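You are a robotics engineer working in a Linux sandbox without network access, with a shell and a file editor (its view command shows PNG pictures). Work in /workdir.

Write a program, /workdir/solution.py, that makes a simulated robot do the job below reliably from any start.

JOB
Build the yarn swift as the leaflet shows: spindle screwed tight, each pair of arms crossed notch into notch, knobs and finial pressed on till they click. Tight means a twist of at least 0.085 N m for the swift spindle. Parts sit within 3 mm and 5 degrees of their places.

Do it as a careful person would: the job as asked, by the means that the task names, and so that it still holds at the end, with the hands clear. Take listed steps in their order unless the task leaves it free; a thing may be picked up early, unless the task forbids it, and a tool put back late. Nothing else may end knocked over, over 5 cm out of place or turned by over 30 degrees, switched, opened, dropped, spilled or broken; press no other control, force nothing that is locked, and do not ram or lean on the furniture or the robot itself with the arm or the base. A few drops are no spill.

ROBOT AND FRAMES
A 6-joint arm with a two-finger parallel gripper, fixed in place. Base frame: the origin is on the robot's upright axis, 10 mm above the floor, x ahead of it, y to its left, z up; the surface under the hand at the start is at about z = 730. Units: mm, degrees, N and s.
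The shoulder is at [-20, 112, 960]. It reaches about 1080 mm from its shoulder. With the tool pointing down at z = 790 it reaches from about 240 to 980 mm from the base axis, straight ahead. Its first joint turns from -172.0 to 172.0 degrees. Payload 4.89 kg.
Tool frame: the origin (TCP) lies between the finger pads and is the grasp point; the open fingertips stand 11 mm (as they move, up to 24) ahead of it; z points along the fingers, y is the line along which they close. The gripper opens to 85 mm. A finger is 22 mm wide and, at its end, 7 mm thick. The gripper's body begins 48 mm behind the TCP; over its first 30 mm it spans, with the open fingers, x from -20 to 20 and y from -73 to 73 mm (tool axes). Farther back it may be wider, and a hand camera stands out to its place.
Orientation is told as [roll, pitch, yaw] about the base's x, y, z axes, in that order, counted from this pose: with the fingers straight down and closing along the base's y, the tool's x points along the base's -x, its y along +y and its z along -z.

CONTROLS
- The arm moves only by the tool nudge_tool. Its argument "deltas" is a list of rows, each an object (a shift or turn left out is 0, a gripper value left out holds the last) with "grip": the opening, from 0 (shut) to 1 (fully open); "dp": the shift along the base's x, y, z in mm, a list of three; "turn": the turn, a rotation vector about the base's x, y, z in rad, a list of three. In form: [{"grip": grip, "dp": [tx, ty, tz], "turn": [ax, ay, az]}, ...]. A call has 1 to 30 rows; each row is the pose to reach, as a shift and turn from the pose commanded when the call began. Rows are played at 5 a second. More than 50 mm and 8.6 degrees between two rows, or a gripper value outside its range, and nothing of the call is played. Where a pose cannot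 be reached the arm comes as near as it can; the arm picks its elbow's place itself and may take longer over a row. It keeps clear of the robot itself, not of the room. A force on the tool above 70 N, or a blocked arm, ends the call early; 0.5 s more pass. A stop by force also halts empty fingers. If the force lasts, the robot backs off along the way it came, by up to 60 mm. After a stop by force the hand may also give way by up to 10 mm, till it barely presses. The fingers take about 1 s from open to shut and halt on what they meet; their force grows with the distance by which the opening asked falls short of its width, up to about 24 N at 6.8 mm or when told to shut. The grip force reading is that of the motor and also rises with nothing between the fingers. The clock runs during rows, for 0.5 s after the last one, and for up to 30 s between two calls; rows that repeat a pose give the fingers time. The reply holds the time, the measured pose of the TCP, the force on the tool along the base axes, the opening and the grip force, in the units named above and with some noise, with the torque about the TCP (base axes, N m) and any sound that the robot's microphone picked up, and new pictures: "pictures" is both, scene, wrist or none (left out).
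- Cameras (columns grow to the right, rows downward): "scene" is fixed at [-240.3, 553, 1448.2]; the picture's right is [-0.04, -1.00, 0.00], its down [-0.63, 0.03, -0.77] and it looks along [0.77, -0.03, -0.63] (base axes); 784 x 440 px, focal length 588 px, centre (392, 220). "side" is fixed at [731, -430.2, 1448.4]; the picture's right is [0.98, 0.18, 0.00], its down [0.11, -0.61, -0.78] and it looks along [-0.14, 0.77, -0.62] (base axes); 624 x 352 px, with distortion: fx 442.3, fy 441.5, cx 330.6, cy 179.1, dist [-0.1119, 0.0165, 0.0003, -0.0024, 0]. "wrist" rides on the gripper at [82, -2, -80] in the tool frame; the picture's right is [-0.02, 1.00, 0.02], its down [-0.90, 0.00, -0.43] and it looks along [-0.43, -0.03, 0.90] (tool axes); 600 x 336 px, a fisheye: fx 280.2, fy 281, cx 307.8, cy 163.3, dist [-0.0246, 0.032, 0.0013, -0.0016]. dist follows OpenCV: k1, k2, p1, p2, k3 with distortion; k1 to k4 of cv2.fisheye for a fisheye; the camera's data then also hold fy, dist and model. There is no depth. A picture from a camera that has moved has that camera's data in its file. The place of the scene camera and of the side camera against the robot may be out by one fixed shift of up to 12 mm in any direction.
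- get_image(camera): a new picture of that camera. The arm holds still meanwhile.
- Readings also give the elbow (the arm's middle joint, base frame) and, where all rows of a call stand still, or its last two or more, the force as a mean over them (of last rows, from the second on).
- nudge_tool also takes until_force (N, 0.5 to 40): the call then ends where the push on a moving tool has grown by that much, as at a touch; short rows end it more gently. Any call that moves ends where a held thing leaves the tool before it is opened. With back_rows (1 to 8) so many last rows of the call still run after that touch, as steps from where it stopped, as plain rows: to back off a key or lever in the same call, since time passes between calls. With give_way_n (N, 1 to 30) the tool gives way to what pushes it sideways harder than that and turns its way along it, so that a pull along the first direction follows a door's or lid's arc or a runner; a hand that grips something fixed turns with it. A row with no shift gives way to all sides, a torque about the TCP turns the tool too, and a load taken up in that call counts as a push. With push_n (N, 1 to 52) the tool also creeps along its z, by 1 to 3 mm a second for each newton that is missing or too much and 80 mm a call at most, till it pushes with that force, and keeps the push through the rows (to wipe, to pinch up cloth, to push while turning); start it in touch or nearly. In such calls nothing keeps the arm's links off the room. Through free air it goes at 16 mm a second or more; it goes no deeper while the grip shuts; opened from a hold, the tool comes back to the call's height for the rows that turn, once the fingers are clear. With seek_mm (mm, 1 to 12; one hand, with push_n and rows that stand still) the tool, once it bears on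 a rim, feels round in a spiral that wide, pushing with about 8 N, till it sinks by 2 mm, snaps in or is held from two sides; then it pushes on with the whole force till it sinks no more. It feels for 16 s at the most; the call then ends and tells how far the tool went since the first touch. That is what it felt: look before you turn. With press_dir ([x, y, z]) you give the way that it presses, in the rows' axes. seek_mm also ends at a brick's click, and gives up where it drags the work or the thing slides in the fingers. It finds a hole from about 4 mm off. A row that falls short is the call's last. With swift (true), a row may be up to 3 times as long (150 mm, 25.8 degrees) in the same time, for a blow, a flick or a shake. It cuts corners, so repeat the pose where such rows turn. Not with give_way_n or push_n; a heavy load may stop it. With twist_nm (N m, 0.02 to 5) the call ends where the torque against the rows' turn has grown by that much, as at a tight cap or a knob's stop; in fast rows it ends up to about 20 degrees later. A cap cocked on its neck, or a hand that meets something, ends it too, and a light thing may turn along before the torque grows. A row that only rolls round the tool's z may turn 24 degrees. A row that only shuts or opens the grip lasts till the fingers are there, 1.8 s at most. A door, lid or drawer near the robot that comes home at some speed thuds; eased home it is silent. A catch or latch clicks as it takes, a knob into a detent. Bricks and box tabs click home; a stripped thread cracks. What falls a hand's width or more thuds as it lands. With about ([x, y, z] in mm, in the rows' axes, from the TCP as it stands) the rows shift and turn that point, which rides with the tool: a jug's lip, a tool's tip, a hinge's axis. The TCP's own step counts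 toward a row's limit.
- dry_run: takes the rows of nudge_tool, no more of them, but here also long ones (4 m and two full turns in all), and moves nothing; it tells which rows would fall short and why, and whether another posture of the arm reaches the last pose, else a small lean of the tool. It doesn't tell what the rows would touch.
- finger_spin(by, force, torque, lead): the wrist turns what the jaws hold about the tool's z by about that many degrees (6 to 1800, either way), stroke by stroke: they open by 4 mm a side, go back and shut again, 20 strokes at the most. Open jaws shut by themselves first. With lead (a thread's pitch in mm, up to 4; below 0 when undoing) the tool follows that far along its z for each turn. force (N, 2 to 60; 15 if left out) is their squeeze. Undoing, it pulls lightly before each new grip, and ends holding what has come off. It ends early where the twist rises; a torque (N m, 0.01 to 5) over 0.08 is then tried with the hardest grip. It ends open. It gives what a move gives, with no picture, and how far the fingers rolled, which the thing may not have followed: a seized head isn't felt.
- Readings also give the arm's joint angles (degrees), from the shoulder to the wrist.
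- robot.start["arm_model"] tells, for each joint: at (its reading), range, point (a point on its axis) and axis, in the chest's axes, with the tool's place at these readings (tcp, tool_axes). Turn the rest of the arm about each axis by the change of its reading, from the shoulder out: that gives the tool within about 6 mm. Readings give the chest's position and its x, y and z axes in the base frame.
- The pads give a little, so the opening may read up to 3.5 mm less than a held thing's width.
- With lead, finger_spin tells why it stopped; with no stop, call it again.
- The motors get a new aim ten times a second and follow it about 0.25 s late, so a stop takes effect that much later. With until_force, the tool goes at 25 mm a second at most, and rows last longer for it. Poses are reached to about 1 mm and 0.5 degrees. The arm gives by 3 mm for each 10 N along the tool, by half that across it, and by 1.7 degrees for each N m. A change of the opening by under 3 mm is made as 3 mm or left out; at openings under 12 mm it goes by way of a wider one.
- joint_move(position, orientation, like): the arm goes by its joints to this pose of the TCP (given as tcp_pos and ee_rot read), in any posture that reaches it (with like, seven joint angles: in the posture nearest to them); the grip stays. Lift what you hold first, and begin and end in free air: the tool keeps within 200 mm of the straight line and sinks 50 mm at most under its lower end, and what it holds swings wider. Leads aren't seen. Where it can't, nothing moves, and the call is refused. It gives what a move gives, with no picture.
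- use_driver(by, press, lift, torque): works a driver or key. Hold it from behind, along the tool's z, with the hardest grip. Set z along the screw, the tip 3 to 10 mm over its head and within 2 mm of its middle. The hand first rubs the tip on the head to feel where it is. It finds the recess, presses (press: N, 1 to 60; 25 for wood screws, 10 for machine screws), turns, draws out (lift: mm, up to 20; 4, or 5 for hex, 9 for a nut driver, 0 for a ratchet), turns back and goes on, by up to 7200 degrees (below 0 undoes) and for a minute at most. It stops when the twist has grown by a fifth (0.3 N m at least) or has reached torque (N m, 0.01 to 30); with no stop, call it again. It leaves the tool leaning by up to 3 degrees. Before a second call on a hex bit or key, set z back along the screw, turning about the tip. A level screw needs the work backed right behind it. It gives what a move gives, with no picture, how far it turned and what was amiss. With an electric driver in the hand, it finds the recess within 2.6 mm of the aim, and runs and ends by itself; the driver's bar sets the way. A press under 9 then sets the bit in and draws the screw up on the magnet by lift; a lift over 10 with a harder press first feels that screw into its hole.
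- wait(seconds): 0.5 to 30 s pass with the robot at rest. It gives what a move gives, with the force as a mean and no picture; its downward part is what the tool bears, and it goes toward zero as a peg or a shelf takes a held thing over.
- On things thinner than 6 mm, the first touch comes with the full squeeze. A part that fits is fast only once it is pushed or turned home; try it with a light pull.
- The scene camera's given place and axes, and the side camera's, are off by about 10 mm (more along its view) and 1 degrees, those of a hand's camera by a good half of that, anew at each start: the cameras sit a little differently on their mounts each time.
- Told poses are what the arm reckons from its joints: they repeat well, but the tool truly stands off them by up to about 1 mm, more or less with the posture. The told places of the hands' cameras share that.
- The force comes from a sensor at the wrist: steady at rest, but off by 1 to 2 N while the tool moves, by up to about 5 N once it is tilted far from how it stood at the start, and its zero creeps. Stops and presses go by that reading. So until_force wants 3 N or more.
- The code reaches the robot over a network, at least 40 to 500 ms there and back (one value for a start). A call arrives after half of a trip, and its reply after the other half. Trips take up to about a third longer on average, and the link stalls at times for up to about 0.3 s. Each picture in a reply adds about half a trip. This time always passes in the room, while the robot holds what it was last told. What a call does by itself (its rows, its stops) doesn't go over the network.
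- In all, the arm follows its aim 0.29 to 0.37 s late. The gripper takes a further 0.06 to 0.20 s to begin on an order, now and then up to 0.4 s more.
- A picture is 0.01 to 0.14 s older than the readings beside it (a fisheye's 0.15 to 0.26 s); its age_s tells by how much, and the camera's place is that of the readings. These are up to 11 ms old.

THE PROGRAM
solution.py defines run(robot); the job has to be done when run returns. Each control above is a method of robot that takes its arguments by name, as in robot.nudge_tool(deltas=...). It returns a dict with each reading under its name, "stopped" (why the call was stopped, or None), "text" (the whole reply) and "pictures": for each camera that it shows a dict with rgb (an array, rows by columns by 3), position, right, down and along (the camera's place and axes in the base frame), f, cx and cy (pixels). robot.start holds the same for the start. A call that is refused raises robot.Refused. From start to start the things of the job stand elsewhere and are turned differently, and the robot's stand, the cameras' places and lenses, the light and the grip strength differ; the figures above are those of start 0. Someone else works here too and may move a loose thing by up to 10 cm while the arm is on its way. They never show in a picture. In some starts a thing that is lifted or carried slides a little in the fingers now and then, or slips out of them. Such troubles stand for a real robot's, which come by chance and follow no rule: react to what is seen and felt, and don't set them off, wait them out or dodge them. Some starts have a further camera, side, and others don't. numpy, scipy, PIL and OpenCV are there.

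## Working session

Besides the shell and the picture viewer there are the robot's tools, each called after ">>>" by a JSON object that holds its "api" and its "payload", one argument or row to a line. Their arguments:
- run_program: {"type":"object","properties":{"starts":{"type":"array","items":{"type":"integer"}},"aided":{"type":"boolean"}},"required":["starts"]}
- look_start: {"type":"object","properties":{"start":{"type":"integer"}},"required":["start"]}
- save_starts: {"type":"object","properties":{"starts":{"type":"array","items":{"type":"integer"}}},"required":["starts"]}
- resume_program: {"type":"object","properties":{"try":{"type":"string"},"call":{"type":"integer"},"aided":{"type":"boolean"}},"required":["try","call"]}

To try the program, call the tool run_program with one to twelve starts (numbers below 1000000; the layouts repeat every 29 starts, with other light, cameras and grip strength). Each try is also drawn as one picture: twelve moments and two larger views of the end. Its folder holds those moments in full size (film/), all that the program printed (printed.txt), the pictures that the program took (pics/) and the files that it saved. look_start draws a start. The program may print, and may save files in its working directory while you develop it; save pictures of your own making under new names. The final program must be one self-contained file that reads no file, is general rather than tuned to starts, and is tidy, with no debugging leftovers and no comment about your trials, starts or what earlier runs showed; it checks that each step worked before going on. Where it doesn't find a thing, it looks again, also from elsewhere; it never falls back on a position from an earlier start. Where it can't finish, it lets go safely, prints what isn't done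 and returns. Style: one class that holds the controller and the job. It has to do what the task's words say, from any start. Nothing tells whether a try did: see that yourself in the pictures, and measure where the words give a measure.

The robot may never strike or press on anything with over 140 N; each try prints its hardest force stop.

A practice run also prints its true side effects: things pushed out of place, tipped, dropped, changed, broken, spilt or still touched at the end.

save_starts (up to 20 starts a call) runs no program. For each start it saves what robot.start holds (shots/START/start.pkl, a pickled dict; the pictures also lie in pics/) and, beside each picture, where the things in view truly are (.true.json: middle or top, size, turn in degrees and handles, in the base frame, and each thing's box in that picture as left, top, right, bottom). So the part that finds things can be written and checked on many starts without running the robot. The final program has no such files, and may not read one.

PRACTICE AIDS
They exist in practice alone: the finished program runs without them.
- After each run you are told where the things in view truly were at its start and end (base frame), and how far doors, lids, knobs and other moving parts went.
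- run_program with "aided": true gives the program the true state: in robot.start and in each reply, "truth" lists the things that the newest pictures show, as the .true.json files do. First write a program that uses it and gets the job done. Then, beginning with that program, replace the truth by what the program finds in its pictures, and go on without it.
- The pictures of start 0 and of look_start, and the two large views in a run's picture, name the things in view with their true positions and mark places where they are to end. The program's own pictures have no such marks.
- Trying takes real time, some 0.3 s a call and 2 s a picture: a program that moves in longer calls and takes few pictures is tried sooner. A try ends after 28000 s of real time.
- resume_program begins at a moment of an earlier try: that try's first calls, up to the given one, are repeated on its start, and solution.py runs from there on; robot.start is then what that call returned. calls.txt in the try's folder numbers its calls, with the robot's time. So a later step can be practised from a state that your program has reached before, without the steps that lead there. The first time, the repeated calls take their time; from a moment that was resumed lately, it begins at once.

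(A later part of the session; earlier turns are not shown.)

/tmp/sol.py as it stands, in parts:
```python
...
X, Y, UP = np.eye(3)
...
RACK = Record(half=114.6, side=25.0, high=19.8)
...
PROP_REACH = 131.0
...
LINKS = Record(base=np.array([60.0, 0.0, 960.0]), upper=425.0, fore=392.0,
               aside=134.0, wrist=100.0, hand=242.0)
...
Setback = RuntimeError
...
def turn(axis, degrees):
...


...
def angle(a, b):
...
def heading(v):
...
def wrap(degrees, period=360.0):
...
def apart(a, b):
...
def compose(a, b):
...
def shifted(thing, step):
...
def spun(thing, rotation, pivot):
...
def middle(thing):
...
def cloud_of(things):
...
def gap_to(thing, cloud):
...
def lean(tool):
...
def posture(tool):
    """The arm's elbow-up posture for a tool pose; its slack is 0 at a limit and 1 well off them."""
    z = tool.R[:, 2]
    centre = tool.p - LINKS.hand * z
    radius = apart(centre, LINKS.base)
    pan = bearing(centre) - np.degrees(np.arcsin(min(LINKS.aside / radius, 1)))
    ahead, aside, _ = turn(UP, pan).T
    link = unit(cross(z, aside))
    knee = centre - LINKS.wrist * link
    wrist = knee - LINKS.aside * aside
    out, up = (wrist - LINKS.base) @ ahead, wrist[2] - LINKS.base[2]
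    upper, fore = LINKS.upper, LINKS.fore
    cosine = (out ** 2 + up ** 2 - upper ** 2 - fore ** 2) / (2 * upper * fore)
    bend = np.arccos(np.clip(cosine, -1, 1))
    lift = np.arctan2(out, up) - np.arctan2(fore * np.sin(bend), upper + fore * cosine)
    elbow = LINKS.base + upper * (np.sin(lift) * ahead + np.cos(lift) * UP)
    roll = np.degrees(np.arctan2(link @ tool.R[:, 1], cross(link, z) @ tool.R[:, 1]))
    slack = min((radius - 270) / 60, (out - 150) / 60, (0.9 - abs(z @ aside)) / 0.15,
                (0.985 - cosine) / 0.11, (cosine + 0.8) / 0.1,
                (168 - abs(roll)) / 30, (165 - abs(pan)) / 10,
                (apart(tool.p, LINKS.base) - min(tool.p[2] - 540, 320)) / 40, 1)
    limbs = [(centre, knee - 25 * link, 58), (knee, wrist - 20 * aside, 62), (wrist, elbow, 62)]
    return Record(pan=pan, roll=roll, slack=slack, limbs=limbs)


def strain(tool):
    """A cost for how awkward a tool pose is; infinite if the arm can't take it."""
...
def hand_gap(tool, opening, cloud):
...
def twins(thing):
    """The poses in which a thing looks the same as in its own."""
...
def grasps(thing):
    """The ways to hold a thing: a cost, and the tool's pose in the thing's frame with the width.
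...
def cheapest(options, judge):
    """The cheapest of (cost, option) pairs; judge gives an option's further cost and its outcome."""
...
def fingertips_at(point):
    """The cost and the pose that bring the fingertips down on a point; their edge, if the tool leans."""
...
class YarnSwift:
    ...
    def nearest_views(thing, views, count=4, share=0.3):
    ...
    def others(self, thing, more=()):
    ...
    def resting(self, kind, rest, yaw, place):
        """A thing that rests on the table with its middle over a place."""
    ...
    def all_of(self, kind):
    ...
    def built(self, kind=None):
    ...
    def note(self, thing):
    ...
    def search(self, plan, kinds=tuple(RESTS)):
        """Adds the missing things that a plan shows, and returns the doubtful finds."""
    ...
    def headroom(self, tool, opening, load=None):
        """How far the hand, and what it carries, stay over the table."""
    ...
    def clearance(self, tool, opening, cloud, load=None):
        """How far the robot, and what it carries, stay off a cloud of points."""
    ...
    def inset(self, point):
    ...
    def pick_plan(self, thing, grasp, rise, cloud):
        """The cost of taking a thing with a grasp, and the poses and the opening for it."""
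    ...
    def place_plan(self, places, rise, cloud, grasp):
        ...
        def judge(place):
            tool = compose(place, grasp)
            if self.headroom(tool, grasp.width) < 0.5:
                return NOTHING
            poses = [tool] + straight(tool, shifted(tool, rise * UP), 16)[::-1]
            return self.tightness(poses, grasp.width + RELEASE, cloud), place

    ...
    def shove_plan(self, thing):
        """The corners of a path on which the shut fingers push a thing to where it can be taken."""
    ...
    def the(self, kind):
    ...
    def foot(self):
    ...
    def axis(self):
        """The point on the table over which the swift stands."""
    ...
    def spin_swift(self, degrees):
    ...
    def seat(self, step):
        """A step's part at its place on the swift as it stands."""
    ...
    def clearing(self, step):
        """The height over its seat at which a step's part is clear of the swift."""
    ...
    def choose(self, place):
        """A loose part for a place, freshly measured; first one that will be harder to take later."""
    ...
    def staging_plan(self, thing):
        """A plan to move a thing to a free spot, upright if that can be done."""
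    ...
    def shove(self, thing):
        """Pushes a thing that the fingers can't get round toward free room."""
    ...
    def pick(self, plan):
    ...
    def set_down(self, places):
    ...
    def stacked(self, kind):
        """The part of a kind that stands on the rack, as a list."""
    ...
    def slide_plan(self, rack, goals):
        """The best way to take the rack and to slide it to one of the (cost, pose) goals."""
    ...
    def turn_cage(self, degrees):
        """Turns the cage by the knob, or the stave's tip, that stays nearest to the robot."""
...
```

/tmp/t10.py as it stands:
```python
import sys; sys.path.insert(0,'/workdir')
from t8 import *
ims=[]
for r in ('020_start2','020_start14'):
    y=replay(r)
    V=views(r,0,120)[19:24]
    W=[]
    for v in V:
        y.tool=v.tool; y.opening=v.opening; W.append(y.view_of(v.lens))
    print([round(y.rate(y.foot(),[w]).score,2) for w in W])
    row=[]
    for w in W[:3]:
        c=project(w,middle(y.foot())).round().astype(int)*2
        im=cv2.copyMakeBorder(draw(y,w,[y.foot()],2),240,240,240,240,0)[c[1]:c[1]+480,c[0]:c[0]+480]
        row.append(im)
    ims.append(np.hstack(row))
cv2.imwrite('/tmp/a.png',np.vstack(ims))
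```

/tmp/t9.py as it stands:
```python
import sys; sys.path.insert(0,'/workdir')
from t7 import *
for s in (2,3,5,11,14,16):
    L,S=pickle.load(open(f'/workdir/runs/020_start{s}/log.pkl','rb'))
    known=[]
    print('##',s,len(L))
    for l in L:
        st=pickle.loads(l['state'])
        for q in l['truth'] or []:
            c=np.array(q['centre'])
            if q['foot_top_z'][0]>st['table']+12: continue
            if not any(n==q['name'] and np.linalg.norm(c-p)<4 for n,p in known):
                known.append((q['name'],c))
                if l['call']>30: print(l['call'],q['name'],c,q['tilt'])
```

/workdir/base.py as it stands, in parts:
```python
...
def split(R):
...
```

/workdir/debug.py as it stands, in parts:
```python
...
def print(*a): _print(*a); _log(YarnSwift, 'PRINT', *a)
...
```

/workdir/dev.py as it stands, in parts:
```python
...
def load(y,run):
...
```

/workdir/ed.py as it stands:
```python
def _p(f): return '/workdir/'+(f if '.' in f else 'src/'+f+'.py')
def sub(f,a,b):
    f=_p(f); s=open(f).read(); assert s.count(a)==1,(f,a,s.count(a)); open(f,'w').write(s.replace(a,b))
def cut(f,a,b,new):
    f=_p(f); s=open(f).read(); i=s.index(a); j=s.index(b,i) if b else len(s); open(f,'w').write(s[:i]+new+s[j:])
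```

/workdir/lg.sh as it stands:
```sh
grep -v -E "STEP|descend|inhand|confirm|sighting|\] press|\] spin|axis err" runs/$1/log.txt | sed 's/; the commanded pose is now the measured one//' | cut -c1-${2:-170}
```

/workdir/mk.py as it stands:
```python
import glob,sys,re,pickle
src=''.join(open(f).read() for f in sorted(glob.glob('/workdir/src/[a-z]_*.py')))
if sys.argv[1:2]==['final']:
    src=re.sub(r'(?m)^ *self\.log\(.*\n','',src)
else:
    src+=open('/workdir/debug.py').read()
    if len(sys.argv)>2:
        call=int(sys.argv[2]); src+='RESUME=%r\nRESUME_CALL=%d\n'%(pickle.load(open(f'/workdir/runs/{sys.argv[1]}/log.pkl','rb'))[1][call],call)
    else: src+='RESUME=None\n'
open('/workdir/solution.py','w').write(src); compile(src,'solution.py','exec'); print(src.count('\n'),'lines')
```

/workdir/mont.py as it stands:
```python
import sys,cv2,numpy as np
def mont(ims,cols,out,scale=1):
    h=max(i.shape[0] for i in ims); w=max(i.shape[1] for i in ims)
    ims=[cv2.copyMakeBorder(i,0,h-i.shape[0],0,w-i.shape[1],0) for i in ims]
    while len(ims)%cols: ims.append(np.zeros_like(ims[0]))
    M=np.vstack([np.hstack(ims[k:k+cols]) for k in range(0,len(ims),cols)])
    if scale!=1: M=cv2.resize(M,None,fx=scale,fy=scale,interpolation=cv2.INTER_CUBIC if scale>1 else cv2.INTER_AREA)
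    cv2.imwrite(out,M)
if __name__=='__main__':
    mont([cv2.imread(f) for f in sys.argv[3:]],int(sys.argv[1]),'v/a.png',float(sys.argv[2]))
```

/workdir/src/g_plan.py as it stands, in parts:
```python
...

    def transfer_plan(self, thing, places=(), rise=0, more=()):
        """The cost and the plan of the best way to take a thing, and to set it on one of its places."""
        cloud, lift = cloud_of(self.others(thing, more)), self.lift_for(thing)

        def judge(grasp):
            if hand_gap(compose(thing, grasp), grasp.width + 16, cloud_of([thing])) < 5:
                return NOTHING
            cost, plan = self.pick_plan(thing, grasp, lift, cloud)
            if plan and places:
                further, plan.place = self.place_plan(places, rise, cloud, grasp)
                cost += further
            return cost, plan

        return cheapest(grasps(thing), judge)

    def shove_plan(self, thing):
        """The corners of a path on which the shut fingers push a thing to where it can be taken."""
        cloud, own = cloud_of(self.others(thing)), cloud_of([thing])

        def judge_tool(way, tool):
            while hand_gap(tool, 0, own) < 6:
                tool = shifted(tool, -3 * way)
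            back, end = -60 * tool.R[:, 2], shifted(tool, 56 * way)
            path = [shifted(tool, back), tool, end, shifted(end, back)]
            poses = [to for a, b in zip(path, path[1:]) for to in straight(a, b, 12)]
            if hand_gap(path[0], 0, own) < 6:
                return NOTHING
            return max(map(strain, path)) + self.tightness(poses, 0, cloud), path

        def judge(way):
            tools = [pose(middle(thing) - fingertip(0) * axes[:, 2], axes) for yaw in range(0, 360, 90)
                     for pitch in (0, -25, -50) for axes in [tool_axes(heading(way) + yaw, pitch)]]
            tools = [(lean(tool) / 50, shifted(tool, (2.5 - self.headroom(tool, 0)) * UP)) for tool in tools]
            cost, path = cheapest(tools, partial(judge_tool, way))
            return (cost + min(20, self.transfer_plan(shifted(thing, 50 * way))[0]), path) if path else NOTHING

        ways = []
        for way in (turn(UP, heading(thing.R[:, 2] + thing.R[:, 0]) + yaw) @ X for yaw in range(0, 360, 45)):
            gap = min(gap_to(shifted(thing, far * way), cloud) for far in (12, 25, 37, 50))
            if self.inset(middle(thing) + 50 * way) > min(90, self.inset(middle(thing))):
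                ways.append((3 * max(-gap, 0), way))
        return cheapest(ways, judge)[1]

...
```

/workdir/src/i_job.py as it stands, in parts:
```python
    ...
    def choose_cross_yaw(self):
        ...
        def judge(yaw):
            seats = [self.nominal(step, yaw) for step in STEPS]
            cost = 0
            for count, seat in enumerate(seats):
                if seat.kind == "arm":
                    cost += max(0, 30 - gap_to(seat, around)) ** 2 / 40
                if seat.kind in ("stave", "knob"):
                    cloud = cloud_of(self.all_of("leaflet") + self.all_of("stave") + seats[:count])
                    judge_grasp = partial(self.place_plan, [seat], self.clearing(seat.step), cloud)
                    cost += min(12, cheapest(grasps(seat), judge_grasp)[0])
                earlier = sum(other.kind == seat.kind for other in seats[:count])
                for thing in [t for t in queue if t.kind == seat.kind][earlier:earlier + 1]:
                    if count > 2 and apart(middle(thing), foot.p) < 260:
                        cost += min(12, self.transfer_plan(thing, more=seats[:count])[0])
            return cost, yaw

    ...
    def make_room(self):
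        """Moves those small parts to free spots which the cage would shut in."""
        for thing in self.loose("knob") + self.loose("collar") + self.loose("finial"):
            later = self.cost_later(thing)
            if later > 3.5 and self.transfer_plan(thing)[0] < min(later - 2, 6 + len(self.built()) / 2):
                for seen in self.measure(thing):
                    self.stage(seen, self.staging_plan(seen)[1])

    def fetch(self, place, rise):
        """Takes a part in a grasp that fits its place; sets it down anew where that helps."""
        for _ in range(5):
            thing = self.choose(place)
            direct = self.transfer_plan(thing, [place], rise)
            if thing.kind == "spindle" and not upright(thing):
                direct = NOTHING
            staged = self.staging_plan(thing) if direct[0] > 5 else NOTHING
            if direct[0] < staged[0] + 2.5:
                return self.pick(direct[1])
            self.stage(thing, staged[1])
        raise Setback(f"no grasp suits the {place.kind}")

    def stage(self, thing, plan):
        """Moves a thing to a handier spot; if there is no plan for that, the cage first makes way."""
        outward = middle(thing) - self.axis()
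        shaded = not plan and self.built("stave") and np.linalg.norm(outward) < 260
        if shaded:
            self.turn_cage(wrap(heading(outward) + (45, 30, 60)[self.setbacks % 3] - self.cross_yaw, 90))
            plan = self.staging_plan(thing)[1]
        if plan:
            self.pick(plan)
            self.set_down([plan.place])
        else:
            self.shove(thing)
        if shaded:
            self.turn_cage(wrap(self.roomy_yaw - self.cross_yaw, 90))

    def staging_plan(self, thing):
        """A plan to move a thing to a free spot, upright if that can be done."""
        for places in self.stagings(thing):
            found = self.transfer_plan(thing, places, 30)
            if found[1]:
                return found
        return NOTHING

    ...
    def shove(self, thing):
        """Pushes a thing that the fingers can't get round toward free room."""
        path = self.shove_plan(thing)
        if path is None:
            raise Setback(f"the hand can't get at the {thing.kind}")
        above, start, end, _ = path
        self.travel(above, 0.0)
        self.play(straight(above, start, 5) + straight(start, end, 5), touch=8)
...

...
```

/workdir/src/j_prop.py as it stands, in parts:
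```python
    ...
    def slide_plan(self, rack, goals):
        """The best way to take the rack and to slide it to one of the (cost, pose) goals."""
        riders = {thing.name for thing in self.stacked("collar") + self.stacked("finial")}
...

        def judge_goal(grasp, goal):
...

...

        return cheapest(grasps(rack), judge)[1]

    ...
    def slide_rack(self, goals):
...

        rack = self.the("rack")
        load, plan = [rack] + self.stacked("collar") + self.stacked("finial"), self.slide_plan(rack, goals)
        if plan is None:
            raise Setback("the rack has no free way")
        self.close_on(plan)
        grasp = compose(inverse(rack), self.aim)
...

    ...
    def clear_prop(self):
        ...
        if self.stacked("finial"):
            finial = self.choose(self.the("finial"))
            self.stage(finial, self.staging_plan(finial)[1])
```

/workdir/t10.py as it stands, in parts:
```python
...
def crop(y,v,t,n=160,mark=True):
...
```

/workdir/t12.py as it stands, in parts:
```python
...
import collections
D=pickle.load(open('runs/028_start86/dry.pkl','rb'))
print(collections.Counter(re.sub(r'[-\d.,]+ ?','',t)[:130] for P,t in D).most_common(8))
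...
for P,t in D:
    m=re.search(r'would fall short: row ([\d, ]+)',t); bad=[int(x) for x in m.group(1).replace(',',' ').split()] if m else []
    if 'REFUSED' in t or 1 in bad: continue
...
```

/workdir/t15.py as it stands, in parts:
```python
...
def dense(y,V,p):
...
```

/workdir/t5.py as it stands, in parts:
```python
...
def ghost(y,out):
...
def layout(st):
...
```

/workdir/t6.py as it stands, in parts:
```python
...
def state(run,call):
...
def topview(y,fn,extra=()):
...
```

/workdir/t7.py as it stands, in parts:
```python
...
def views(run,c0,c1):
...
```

```bash
cd /workdir && export OMP_NUM_THREADS=1 OPENBLAS_NUM_THREADS=1 && cat > t16.py <<'E'
from t6 import *
D=pickle.load(open('runs/028_start86/dry.pkl','rb'))
F=[];Yb=[]
for P,t in D:
    m=re.search(r'would fall short: row ([\d, ]+)',t); bad=[int(x) for x in m.group(1).replace(',',' ').split()] if m else []
    if 'REFUSED' in t or 1 in bad: continue
    for i,p in enumerate(P):
        if bad and i+1>bad[0]: break
        a=posture(p); e=a.limbs[2][1]; ahead=turn(UP,a.pan)[:,0]
        lift=np.degrees(np.arctan2((e-LINKS.base)@ahead,e[2]-960))
        w=a.limbs[2][0]
        bend=angle(e-LINKS.base,w-e)
        F.append([a.pan,lift,bend,a.slack,a.roll,lean(p)]); Yb.append(i+1 in bad)
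F=np.array(F);Yb=np.array(Yb)
for f in F[Yb][np.argsort(F[Yb][:,0])]: print(f)
ok=F[~Yb]
for pan in range(-20,110,10):
    m=(ok[:,0]>=pan)&(ok[:,0]<pan+10)
    if m.any(): print(pan,m.sum(),ok[m][:,1].min(),ok[m][:,2].max())
E
python3 t16.py
```

```text
[ 35.61 -22.15 121.26   0.4   87.87  16.  ]
[ 36.61 -21.99 133.16   0.89  30.62  34.  ]
[  37.95  -20.93  140.19    0.32 -129.08   34.  ]
[  39.88  -20.17  135.38    0.4  -140.07    0.  ]
[ 41.59 -19.19 138.15   0.55 -32.68  45.  ]
[ 41.76 -19.94 109.58   1.    39.67   0.  ]
[ 42.42 -19.83 143.58  -0.2   12.76   0.  ]
[  44.28  -19.3   117.98    1.   -106.28    0.  ]
[ 44.8  -17.69 108.91   1.    98.21  16.  ]
[ 45.9  -17.89 128.87   1.    49.22  34.  ]
[  45.91  -18.84  128.7     1.   -111.56   12.  ]
[ 46.2  -19.13 132.4    1.   -15.19  34.  ]
[ 46.28 -18.46 126.42   0.4  -74.48  12.  ]
[ 46.86 -18.11 108.4    1.   101.44   0.  ]
[  48.2   -17.86  128.15    0.1  -144.4    45.  ]
[ 48.99 -18.36 113.8    1.    16.5   16.  ]
[ 49.04 -17.94 134.02   0.7  -13.72   0.  ]
[ 49.15 -17.23 135.9    0.4   80.09  16.  ]
[ 49.53 -17.82 135.17   0.91  96.07  12.  ]
[ 49.77 -18.11 108.4    1.   -69.61   0.  ]
[ 50.94 -17.39 142.16   0.1  -31.33   0.  ]
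[ 51.48 -18.11 108.4    1.   -82.29   0.  ]
[ 52.96 -18.34 129.21   1.    65.51  34.  ]
[ 53.14 -17.07 125.55   1.    17.93   0.  ]
[  53.34  -17.47  112.18    1.   -126.55   45.  ]
[ 53.38 -18.32 125.33  -0.2  125.99  16.  ]
[ 53.45 -17.36 106.88   0.7  -54.08  12.  ]
[  53.95  -17.07  125.55    1.   -125.79    0.  ]
[ 54.12 -17.65 124.08   1.    83.31  34.  ]
[ 54.42 -17.38 116.72   1.    24.23   0.  ]
[ 55.14 -16.16 106.37   0.7  120.81  16.  ]
[ 55.38 -17.17 117.67   1.   -94.18  16.  ]
[ 55.56 -17.74 108.92   1.   -90.02  12.  ]
[ 55.57 -17.39 142.16   0.1   79.03   0.  ]
[ 55.92 -17.25 135.34   0.89 110.19  34.  ]
[ 56.02 -17.52 141.24   0.1   58.14  12.  ]
[ 56.68 -17.45 142.2    0.1   75.26  12.  ]
[ 56.81 -16.3  107.17   1.    92.66   0.  ]
[ 58.74 -17.38 116.72   1.   -96.2    0.  ]
[ 58.79 -17.21 143.34  -0.02  95.2   12.  ]
[ 59.86 -16.08 118.07   1.    53.    34.  ]
[ 60.   -17.38 116.72   1.    73.7    0.  ]
[ 60.56 -16.16 118.45  -0.2  115.58  34.  ]
[ 61.94 -17.38 116.72   1.    69.1    0.  ]
[ 62.39 -17.38 116.72   1.    66.32   0.  ]
[ 62.44 -17.38 116.72   1.   -95.09   0.  ]
[ 62.92 -17.38 116.72   1.   118.67   0.  ]
[  64.36  -17.94  134.02    0.7  -104.37    0.  ]
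[ 64.81 -17.46 106.69   1.    47.73  12.  ]
[ 65.24 -16.69 113.56   1.    90.42  34.  ]
[  65.32  -17.39  142.16    0.1  -115.7     0.  ]
[ 65.97 -17.38 116.72   1.   103.54   0.  ]
[ 66.42 -17.38 116.72   1.   -45.97   0.  ]
[ 66.92 -17.78 131.77   1.    68.58  45.  ]
[ 67.57 -16.85 118.28   1.   -82.61  16.  ]
[ 67.73 -17.07 125.55   1.   100.02   0.  ]
[ 67.84 -17.38 116.72   1.   -75.83   0.  ]
[  68.12  -17.39  142.16    0.1  -150.7     0.  ]
[  68.93  -16.87  123.14    0.4  -151.69   16.  ]
[ 69.05 -17.39 142.16   0.1   40.59   0.  ]
[ 69.16 -16.93 109.61   1.    80.84  16.  ]
[ 70.25 -16.87 124.55   0.4  -58.16  12.  ]
[ 70.35 -16.88 117.22   1.    97.7   16.  ]
[  70.46  -17.6   109.53    1.   -103.31   12.  ]
[  70.84  -16.99  114.76    0.96 -139.05   16.  ]
[ 71.66 -16.41 145.9   -0.28  58.89  16.  ]
[  72.03  -15.97  136.25    0.78 -139.25   12.  ]
[ 73.2  -15.07 140.7    0.26  13.59   0.  ]
[ 73.28 -15.88 120.84   1.    18.47  34.  ]
[ 73.62 -15.07 113.87   1.    48.79  12.  ]
[ 74.71 -15.42 113.55   0.7  -32.33  12.  ]
[ 75.19 -14.49 104.31   1.    39.72  12.  ]
[ 77.6  -13.65 128.37   1.    22.69  34.  ]
[ 78.39 -14.51 105.89   1.    85.28   0.  ]
[  78.44  -15.07  140.7     0.26 -111.24    0.  ]
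[ 80.15 -12.74 104.58   1.    -3.62   0.  ]
[  80.44  -14.47  126.78    1.   -132.67   34.  ]
[ 80.9  -13.71 131.19   1.   -40.1    0.  ]
[  82.17  -13.63  114.07    1.   -100.6     0.  ]
[ 82.81 -12.79 147.12  -0.4    3.5   45.  ]
[  84.05  -13.19  125.11    1.   -126.41   34.  ]
[ 85.91 -12.19 134.56   0.98  22.02  45.  ]
[ 86.41 -11.33 108.     1.   -79.11  34.  ]
[ 88.64 -11.31 108.87   1.    94.68  34.  ]
[  91.63  -10.22  129.73    1.   -106.07   34.  ]
[ 91.97 -10.13 112.09   0.1  -49.21  34.  ]
[  92.81   -9.33  110.05    1.   -104.69   34.  ]
[  96.98   -8.14  113.29    0.96 -139.29   34.  ]
[ 99.77  -7.01 127.53   1.    46.84  45.  ]
[100.86  -7.03 137.24   0.4   96.19  45.  ]
[101.8   -5.56 134.26   0.4  103.73  45.  ]
-20 188 -33.906449068073094 147.9466383199731
-10 554 -38.655890172219934 148.17665044421673
0 939 -39.14698932329627 148.10753805912074
10 1157 -36.41171032985483 148.0326912577938
20 963 -34.36855389273449 148.0326912577938
30 1102 -27.45746681242312 148.18537120063087
40 691 -18.113707824578192 148.0326912577938
50 987 -16.356925209163663 148.06965952295442
60 956 -16.462568592453106 148.06390122149924
70 791 -15.801998049825475 148.04379310471083
80 532 -12.591123459344523 148.0926016485506
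90 175 -8.404247677818585 147.96162072027536
100 37 -5.277550782611504 146.9744405643032
```

```bash
cd /workdir && export OMP_NUM_THREADS=1 OPENBLAS_NUM_THREADS=1 && python3 - <<'E'
from ed import *
sub('c_kin','''                (168 - abs(roll)) / 30, (165 - abs(pan)) / 10,
''','''                (168 - abs(roll)) / 30, (165 - abs(pan)) / 10,
                (np.degrees(lift) - np.interp(pan, [20, 42, 70, 110], [-30, -16, -14, 1])) / 4,
''')
sub('g_plan','if self.headroom(tool, grasp.width) < 0.5:','if self.headroom(tool, grasp.width) < (-1.5 if self.held else 0.5):')
E
python3 mk.py; cat dev.py | head -30; python3 t16.py | awk '{print}' | grep '^\[' | tr -d '[]' | awk '$4>-0.05' | wc -l; grep -n "STEP" runs/026_start42/log.txt | tail -14; sh lg.sh 026_start42 | tail -40
```

```text
2127 lines
import glob,pickle,time,sys
from mont import mont
def source():
    parts=[open(f).read() for f in sorted(glob.glob('/workdir/src/[a-z]_*.py'))]
    if not glob.glob('/workdir/src/d_*'): parts.insert(3,'\nclass YarnSwift:\n')
    return ''.join(parts)
open('/tmp/sol.py','w').write(source())
exec(compile(source(),'/tmp/sol.py','exec'))
def blank():
    y=YarnSwift.__new__(YarnSwift); y.mount=pose([0,0,0],np.eye(3)); y.calibrated=False; y.table=740.; y.scale=1.; y.things=[]; y.names=itertools.count(); y.held=None; y.setbacks=0
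    return y
def load(y,run):
    L=pickle.load(open(f'/workdir/runs/{run}/log.pkl','rb')); V=[]
    for l in L:
        if l['cam']!='wrist': continue
        y.tool=pose(l['p'],l['R']); y.opening=l['w']; v=y.view_of(l['c']); v.truth=l['truth']; v.tag=l['tag']; V.append(v)
    return V
def draw(y,v,things,k=2):
    im=cv2.resize(v.lens['rgb'][:,:,::-1].copy(),None,fx=k,fy=k,interpolation=cv2.INTER_CUBIC)
    for t in things:
        o=y.outline(t,v,y.others(t))
        for u in project(v,world(t,o.points))*k+(k-1)/2: cv2.circle(im,(int(round(u[0])),int(round(u[1]))),1 if k>1 else 0,(0,255,0),-1)
    cs,_=cv2.findContours(np.uint8(v.free),cv2.RETR_LIST,cv2.CHAIN_APPROX_NONE); cv2.drawContours(im,[np.int32(c*k) for c in cs],-1,(255,0,0),1)
    return im
0
70:[319] === STEP 10 upper arm cpu 91
77:[348] === STEP 11 knob cpu 94
83:[371] === STEP 12 knob cpu 96
89:[394] === STEP 13 knob cpu 97
95:[417] === STEP 14 knob cpu 99
101:[440] === STEP press_knobs cpu 101
110:[485] === STEP press_knobs cpu 108
113:[495] === STEP press_knobs cpu 112
116:[505] === STEP press_knobs cpu 116
119:[515] === STEP press_knobs cpu 119
122:[525] === STEP press_knobs cpu 123
125:[536] === STEP press_knobs cpu 126
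128:[546] === STEP press_knobs cpu 130
131:[554] === STEP clear_prop cpu 133
[72] pick spi(140,611,757.5)0.80 lean 48 grasp [-12.98   0.    77.98] gap 9.0
[90] pick spi(140,609,850.4)0.82 lean 0 grasp [  0.     0.   194.76] gap 9.0
[103] !! finger_spin None the twist at the wrist rose to the torque asked for
[114] pick rin(495,838,747.6)0.88 lean 39 grasp [-6.72  0.   24.59] gap 9.0
[135] pick arm(759,414,752.9)0.85 lean 0 grasp [-68.     0.    25.33] gap 9.0
[156] pick arm(836,353,752.9)0.82 lean 0 grasp [-68.    -0.    -6.13] gap 9.0
[178] pick sle(378,517,796.7)0.91 lean 12 grasp [ -3.13   0.   111.62] gap 9.0
[203] pick sta(472,602,826.0)0.83 lean 12 grasp [ -3.27   0.   121.85] gap 9.0
[226] pick sta(511,653,826.2)0.85 lean 0 grasp [  0.     0.   120.09] gap 9.0
[249] pick sta(549,705,826.0)0.85 lean 0 grasp [  0.     0.   120.09] gap 9.0
[272] pick sta(587,756,825.9)0.84 lean 12 grasp [ -3.27   0.   121.85] gap 9.0
[293] pick arm(528,263,753.0)0.86 lean 0 grasp [34.    0.   25.33] gap 9.0
[314] pick arm(940,276,752.8)0.82 lean 0 grasp [-34.    -0.    -6.13] gap 9.0
[317] PRINT Setback: the fingers met something over the arm.
[327] UPDATE gone ['arm(940,276,752.8)0.82'] new ['arm(904,318,752.8)0.83']
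[332] pick arm(904,318,752.9)0.81 lean 0 grasp [-34.    -0.    -6.13] gap 9.0
[356] pick kno(482,766,754.1)0.86 lean 12 grasp [-3.27  0.   28.21] gap 9.0
[379] pick kno(370,445,754.2)0.89 lean 0 grasp [ 0.    0.   26.45] gap 9.0
[402] pick kno(292,710,754.2)0.88 lean 0 grasp [ 0.    0.   26.45] gap 9.0
[425] pick kno(449,727,754.2)0.90 lean 24 grasp [-5.85  0.   28.84] gap 9.0
[449] pick col(294,851,749.7)0.87 lean 0 grasp [ 0.    0.   24.51] gap 9.0
[467] pick fin(515,391,758.2)0.78 lean 44 grasp [12.41  0.   26.24] gap 9.0
[483] prop 182.42 32.01
[483] PRINT Setback: the rack has no free way.
[493] prop 182.37 32.17
[493] PRINT Setback: the rack has no free way.
[503] prop 182.46 32.28
[503] PRINT Setback: the rack has no free way.
[513] prop 182.44 32.43
[513] PRINT Setback: the rack has no free way.
[523] prop 182.52 32.36
[523] PRINT Setback: the rack has no free way.
[534] prop 182.28 32.45
[534] PRINT Setback: the rack has no free way.
[544] prop 182.42 32.64
[544] PRINT Setback: the rack has no free way.
[554] prop 182.28 32.52
[554] PRINT Setback: the rack has no free way.
[565] pick fin(472,602,797.9)0.88 lean 12 grasp [-3.11  0.   27.22] gap 9.0
[576] PRINT Not done: knobs pressed on, prop cleared away, collar, finial pressed on
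```

```bash
cd /workdir && export OMP_NUM_THREADS=1 OPENBLAS_NUM_THREADS=1 && cat > t17.py <<'E'
from t6 import *
y=state('026_start42',485)
rack=y.the('rack'); axis=y.axis(); tip=y.the('finial').p
print(y.scale,rack.p,heading(rack.R[:,0]),axis,tip,y.cross_yaw,y.inset(rack.p))
goals=[]
for toward in range(0, 360, 12):
    target = axis + turn(UP, toward) @ X * PROP_REACH * y.scale
    reach = fingertips_at(target + 240 * y.scale * UP)[0]
    for slant in range(-72, 73, 12):
        degrees = wrap(toward + slant - heading(rack.p - tip))
        goal = shifted(spun(rack, turn(UP, degrees), tip), (target - tip) * [1, 1, 0])
        if y.inset(goal.p) > RACK.half:
            goals.append((reach + apart(goal.p, rack.p) / 200 + abs(degrees) / 120, goal))
print(len(goals), sorted(g[0] for g in goals)[:5])
for c,g in sorted(grasps(rack),key=lambda p:p[0])[:20]:
    print(round(c,2),g.p,y.pick_plan(rack,g,10,cloud_of(y.others(rack)))[0])
topview(y,'/tmp/top.png')
t0=time.time(); p=y.slide_plan(rack,goals); print(time.time()-t0, p and (p.grasp.p,p.place.p,p.opening))
E
python3 t17.py
```

```text
1.066594687845616 [529.49 679.66 743.6 ] 53.46149751660393 [648.96 519.76 743.95] [472.93 602.64 777.09] 68.91028364551701 395.9526925263821
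390 [np.float64(0.31456198544510916), np.float64(0.3639500130616665), np.float64(0.39168522977238673), np.float64(0.46066514285460586), np.float64(0.4640133181101024)]
0.42 [34.   0.  22.4] inf
0.42 [-34.    0.   22.4] inf
0.62 [50.   0.  22.4] inf
0.62 [-50.    0.   22.4] inf
0.72 [31.5   0.   24.24] inf
0.72 [36.5   0.   24.24] inf
0.72 [-36.5    0.    24.24] inf
0.72 [-31.5    0.    24.24] inf
0.85 [68.   0.  22.4] inf
0.85 [-68.    0.   22.4] inf
0.93 [47.5   0.   24.24] inf
0.93 [52.5   0.   24.24] inf
0.93 [-52.5    0.    24.24] inf
0.93 [-47.5    0.    24.24] inf
1.02 [29.65  0.   25.11] inf
1.02 [38.35  0.   25.11] inf
1.02 [-38.35   0.    25.11] inf
1.02 [-29.65   0.    25.11] inf
1.06 [85.   0.  22.4] inf
1.06 [-85.    0.   22.4] inf
3.124865770339966 None
```

View /tmp/top.png

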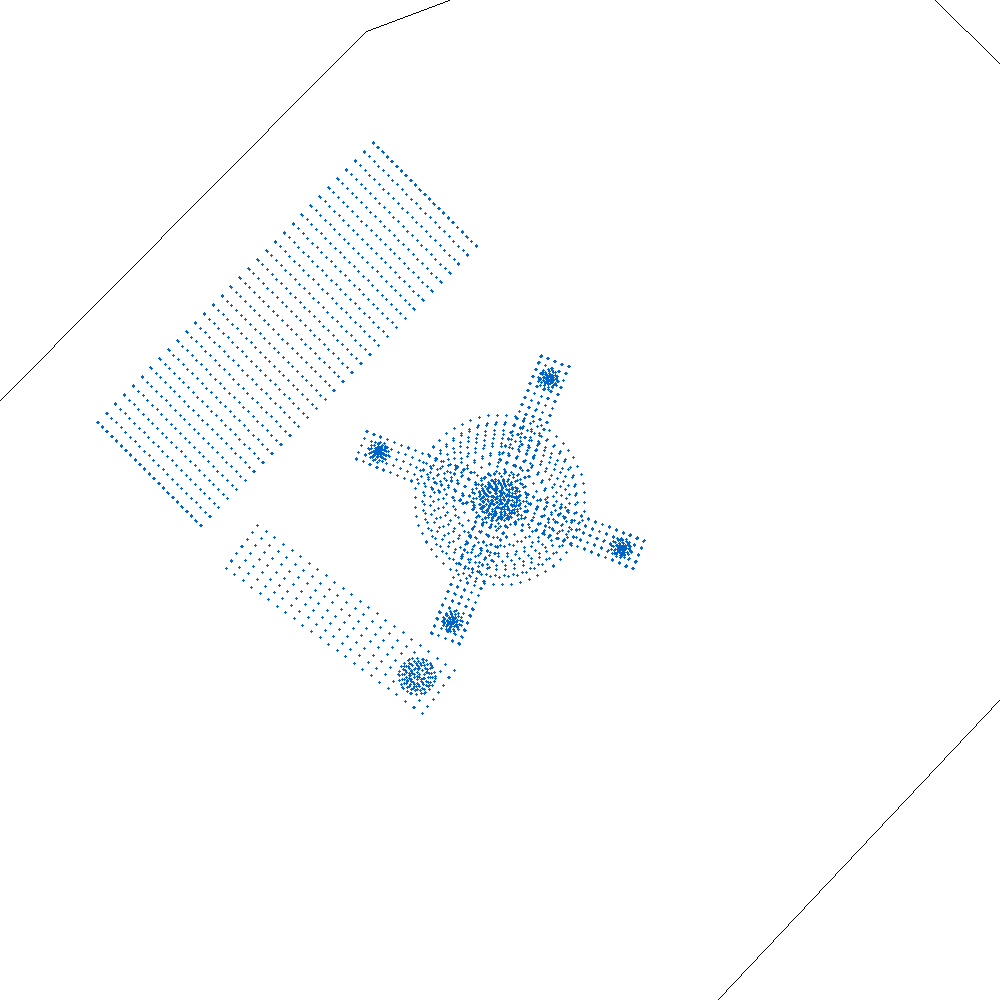

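```bash
cd /workdir && export OMP_NUM_THREADS=1 OPENBLAS_NUM_THREADS=1 && cat >> t17.py <<'E'
cloud=cloud_of(y.others(rack))
for c,g in sorted(grasps(rack),key=lambda p:p[0])[:10]:
    for tw in twins(rack):
        tool=compose(tw,g); print(g.p,round(strain(tool),2),round(hand_gap(tool,70,cloud),1),round(y.clearance(tool,70,cloud),1),end=' | ')
    print()
for d in (15,30,45,-30,-15):
    y.spin_swift(d); t0=time.time(); p=y.slide_plan(rack,goals); print(d,time.time()-t0, p and (p.grasp.p,p.place.p,p.opening)); y.spin_swift(-d)
from t5 import layout
z=layout(13); print(z.scale,z.table,z.foot().p,z.the('rack').p,heading(z.the('rack').R[:,0]))
E
python3 t17.py | tail -17; cat t9.py
```

```text
3.1086809635162354 None
[34.   0.  22.4] 0.01 23.7 -41.5 | [34.   0.  22.4] inf 6.2 -inf | 
[-34.    0.   22.4] 0.02 6.2 -13.9 | [-34.    0.   22.4] inf 30.0 -inf | 
[50.   0.  22.4] 0.01 30.0 -30.1 | [50.   0.  22.4] inf 3.8 -inf | 
[-50.    0.   22.4] 0.02 3.8 0.7 | [-50.    0.   22.4] inf 30.0 -inf | 
[31.5   0.   24.24] 0.07 2.1 -39.9 | [31.5   0.   24.24] inf 28.3 -inf | 
[36.5   0.   24.24] 0.77 30.0 -3.0 | [36.5   0.   24.24] inf 1.5 -inf | 
[-36.5    0.    24.24] 0.07 1.5 -0.3 | [-36.5    0.    24.24] inf 30.0 -inf | 
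[-31.5    0.    24.24] 0.06 22.7 -27.4 | [-31.5    0.    24.24] inf 26.8 -inf | 
[68.   0.  22.4] 0.01 30.0 -20.7 | [68.   0.  22.4] inf -10.2 -inf | 
[-68.    0.   22.4] 0.02 -10.2 -10.2 | [-68.    0.   22.4] inf 30.0 -inf | 
15 7.126593351364136 None
30 9.156941413879395 (array([-45.65,   0.  ,  36.73]), array([507.69, 706.35, 743.6 ]), np.float64(71.32973439228081))
45 8.48442006111145 None
-30 5.993823766708374 None
-15 4.709014177322388 None
1.0660179484113366 743.6273136942822 [648.61 519.89 743.63] [530.12 679.61 743.68] 53.32269162264618
# planning after random drops
from t5 import *
rng=np.random.default_rng(int(sys.argv[1]))
def true_gap(t,y):
    P=world(t,skin(t.kind)); g=30
    for o in y.others(t):
        if o.kind=='leaflet':
            q=local(o,P); g=min(g,box_gap(np.float32(q.T),[[-222,-170,-200],[222,158,1]]))
        elif o.kind in BOXES: g=min(g,gap_to(o,np.float32(P.T)))
        else:
            q=local(o,P); r,_,h=bounds(o.kind)[1]; g=min(g,np.maximum(np.hypot(q[:,0],q[:,1])-r,np.maximum(-q[:,2],q[:,2]-h)).min())
    return g+2.7
for st in sys.argv[2:]:
    y=layout(int(st)); out=[]; ghost(y,out); t0=time.time()
    y.cross_yaw=y.roomy_yaw=y.choose_cross_yaw(); res=[]
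    def settle(*a):
        for t in y.loose('arm'):
            if .3<abs(t.R[2,2])<.9: y.note(moved(t,y.resting('arm',(X,0 if t.R[2,2]>0 else 180),heading(t.R[:,0]),middle(t))))
    y.update=settle
    for k,s in enumerate(STEPS):
        keep=(list(y.things),y.aim,y.opening)
        t=y.choose(y.seat(s)); rests=RESTS[t.kind]
        rest=next((r for r in rests if r[0] is Y),rests[0]) if rng.random()<.8 else rests[rng.integers(len(rests))]
        if t.kind=='collar' and rng.random()<.7: rest=rests[0]
        if t.kind=='arm': rest=(X,90)
        for _ in range(200):
            yaw=rng.uniform(0,360) if t.kind!='arm' else heading(t.R[:,0])+rng.normal()*5
            d=moved(t,y.resting(t.kind,rest,yaw,middle(t)+rng.normal(size=3)*30))
            if true_gap(d,y)>5.5: break
        way=turn(UP,yaw+90*rng.choice([-1,1]))@X
        for _ in range(int(rng.uniform(20,100))*(t.kind!='arm')):
            e=shifted(d,2*way)
            if true_gap(e,y)<3 or y.inset(middle(e))<20: break
            d=e
        y.note(d); del out[:]; t1=time.time()
        try: y.build(s); res.append('+'.join(out)+('(%ds)'%(time.time()-t1))*(time.time()-t1>15))
        except Setback as e:
            import traceback; Lc=[f.f_locals for f,_ in traceback.walk_tb(e.__traceback__)][-1]
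            for q in Lc.get('ends',[]): res.append('\n   %s %.1f %s'%(q.at,q.gap,''.join(str(int(q.free.get(tuple(v),2))) for v in q.vias)))
            res.append('\n  FAIL %d %s %s %s r%d (%ds)\n'%(k,t.kind,e,out,apart(middle(d),LINKS.base),time.time()-t1)); y.aim,y.opening=keep[1:]; y.tool=y.aim
            topview(y,f'/tmp/fail{st}_{k}.png',y.loose(t.kind))
            pickle.dump({k:v for k,v in vars(y).items() if not callable(v) and k not in('names','robot','view')},open(f'/tmp/fail{st}_{k}.pkl','wb'))
            if not y.held: y.things=y.others(y.loose(t.kind)[0])
            y.held=None; y.note(y.seat(s)); y.fast.add(y.part_of(s).name)
    print(st,round(time.time()-t0),*res,flush=True)
```

```bash
cd /workdir && export OMP_NUM_THREADS=1 OPENBLAS_NUM_THREADS=1 && python3 - <<'E'
from ed import *
sub('g_plan','''    def transfer_plan(self''','''    def placing_cost(self, place, rise, things):
        """The cost of the best way to set a thing on a place among other things."""
        return cheapest(grasps(place), partial(self.place_plan, [place], rise, cloud_of(things)))[0]

    def transfer_plan(self''')
sub('g_plan','''        """The corners of a path on which the shut fingers push a thing to where it can be taken."""''','''        """The cost and the corners of a path on which the shut fingers push a thing to where it can be taken."""''')
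sub('g_plan','''        return cheapest(ways, judge)[1]''','''        return cheapest(ways, judge)''')
sub('i_job','''                    cloud = cloud_of(self.all_of("leaflet") + self.all_of("stave") + seats[:count])
                    judge_grasp = partial(self.place_plan, [seat], self.clearing(seat.step), cloud)
                    cost += min(12, cheapest(grasps(seat), judge_grasp)[0])
''','''                    standing = self.all_of("leaflet") + self.all_of("stave") + seats[:count]
                    cost += min(12, self.placing_cost(seat, self.clearing(seat.step), standing))
''')
cut('i_job','    def stage(self','    def staging_plan','''    def with_room(self, planner):
        """A planner's plan; if it has none, the cage is first turned to where it has one."""
        def judge(degrees):
            self.spin_swift(degrees)
            cost = planner()[0]
            self.spin_swift(-degrees)
            return cost, degrees

        plan = planner()[1]
        if plan or not self.built("stave"):
            return plan
        turns = [(abs(degrees) / 90, degrees) for degrees in range(-40, 41, 10) if degrees]
        self.turn_cage(cheapest(turns, judge)[1] or 0)
        return planner()[1]

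    def stage(self, thing):
        """Moves a thing to a handier spot."""
        cross_yaw = self.cross_yaw
        plan = self.with_room(partial(self.staging_plan, thing))
        if plan:
            self.pick(plan)
            self.set_down([plan.place])
        else:
            self.shove(thing)
        self.turn_cage(cross_yaw - self.cross_yaw)

''')
sub('i_job','self.stage(seen, self.staging_plan(seen)[1])','self.stage(seen)')
sub('i_job','self.stage(thing, staged[1])','self.stage(thing)')
sub('i_job','path = self.shove_plan(thing)','path = self.with_room(partial(self.shove_plan, thing))')
sub('j_prop','''            finial = self.choose(self.the("finial"))
            self.stage(finial, self.staging_plan(finial)[1])''','''            self.stage(self.choose(self.the("finial")))''')
sub('j_prop','''        return cheapest(grasps(rack), judge)[1]''','''        return cheapest(grasps(rack), judge)''')
sub('j_prop','''"""The best way to take the rack and to slide''','''"""The cost and the plan of the best way to slide the rack''')
sub('j_prop','''to slide the rack it to one''','''to slide the rack to one''')
sub('j_prop','''        load, plan = [rack] + self.stacked("collar") + self.stacked("finial"), self.slide_plan(rack, goals)
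        if plan is None:
            raise Setback("the rack has no free way")
''','''        load = [rack] + self.stacked("collar") + self.stacked("finial")
        plan = self.with_room(partial(self.slide_plan, rack, goals))
        if plan is None:
            raise Setback("the rack has no free way")
        self.roomy_yaw = self.cross_yaw
''')
E
cat > t18.py <<'E'
from t15 import *
rows=[]
for run,c0,c1,p in [('026_start30',53,55,(727,752)),('026_start30',657,659,(727,752))]:
    V=views(run,c0,c1); y=V[-1].y; y.things=[t for t in y.things if t.kind!='finial']; V=y.nearest_views(y.resting('finial',(X,0),0,np.array(p)),V,2)
    t=dense(y,V,p); print(t.score,middle(t),t.R[:,2],y.transfer_plan(t)[0])
    rows.append(np.hstack([crop(y,v,t,240,mark=m) for v in V for m in (True,False)]))
    pickle.dump(t,open('/tmp/fin30.pkl','wb'))
cv2.imwrite('/tmp/a.png',np.vstack(rows))
E
python3 t18.py
```

```text
0.3680720774471374 [727.86 752.02 755.87] [-0.82 -0.57 -0.  ] inf
0.4314472097870328 [727.54 752.34 755.88] [-0.84 -0.54 -0.  ] inf
```

View /tmp/a.png

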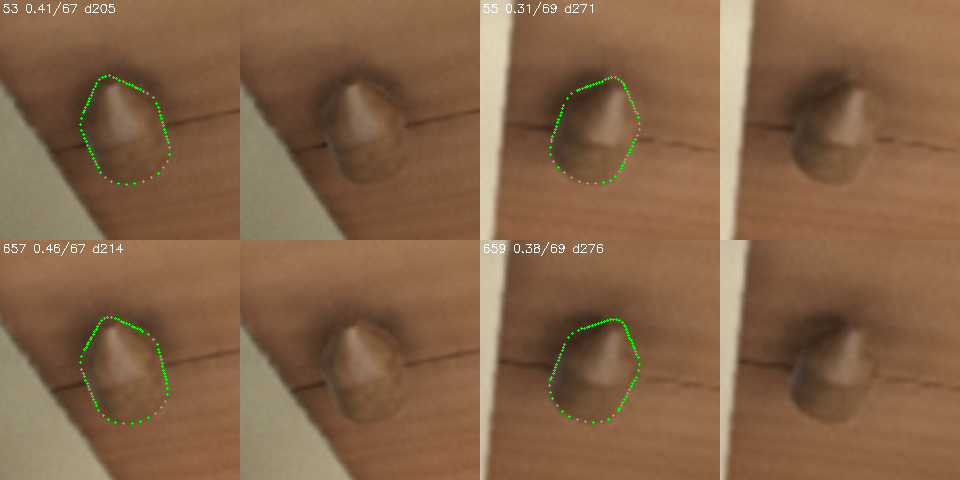

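```bash
cd /workdir && export OMP_NUM_THREADS=1 OPENBLAS_NUM_THREADS=1 && cat > t19.py <<'E'
from t5 import *
y=layout('026_start30'); out=[]; ghost(y,out)
y.things=[t for t in y.things if t.kind!='finial']; t=pickle.load(open('/tmp/fin30.pkl','rb')); t.name=-5; y.note(t)
topview(y,'/tmp/top.png',[t])
print(y.scale,y.table,gap_to(y.the('leaflet'),cloud_of([t])),y.inset(middle(t)))
cloud=cloud_of(y.others(t))
for c,g in sorted(grasps(t),key=lambda p:p[0]):
    R=[(round(strain(compose(tw,g)),2),round(lean(compose(tw,g))),round(y.headroom(compose(tw,g),g.width),1),round(y.clearance(compose(tw,g),g.width+9,cloud),1)) for tw in twins(t)]
    R=[r for r in R if r[0]<9]
    if R: print(round(c,2),g.p,[tuple(map(float,r)) for r in R])
t0=time.time(); c,p=y.shove_plan(t); print(c,time.time()-t0,p and [(q.p,lean(q)) for q in p])
E
python3 t19.py
```

```text
Traceback (most recent call last):
  File "/workdir/t19.py", line 5, in <module>
    print(y.scale,y.table,gap_to(y.the('leaflet'),cloud_of([t])),y.inset(middle(t)))
                                 ~~~~~^^^^^^^^^^^
  File "/tmp/sol.py", line 1344, in the
    if self.missing(kind):
       ~~~~~~~~~~~~^^^^^^
  File "/tmp/sol.py", line 1049, in missing
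    return COUNTS[kind] - len(self.all_of(kind)) - bool(self.held and self.held.kind == kind)
           ~~~~~~^^^^^^
KeyError: 'leaflet'
```

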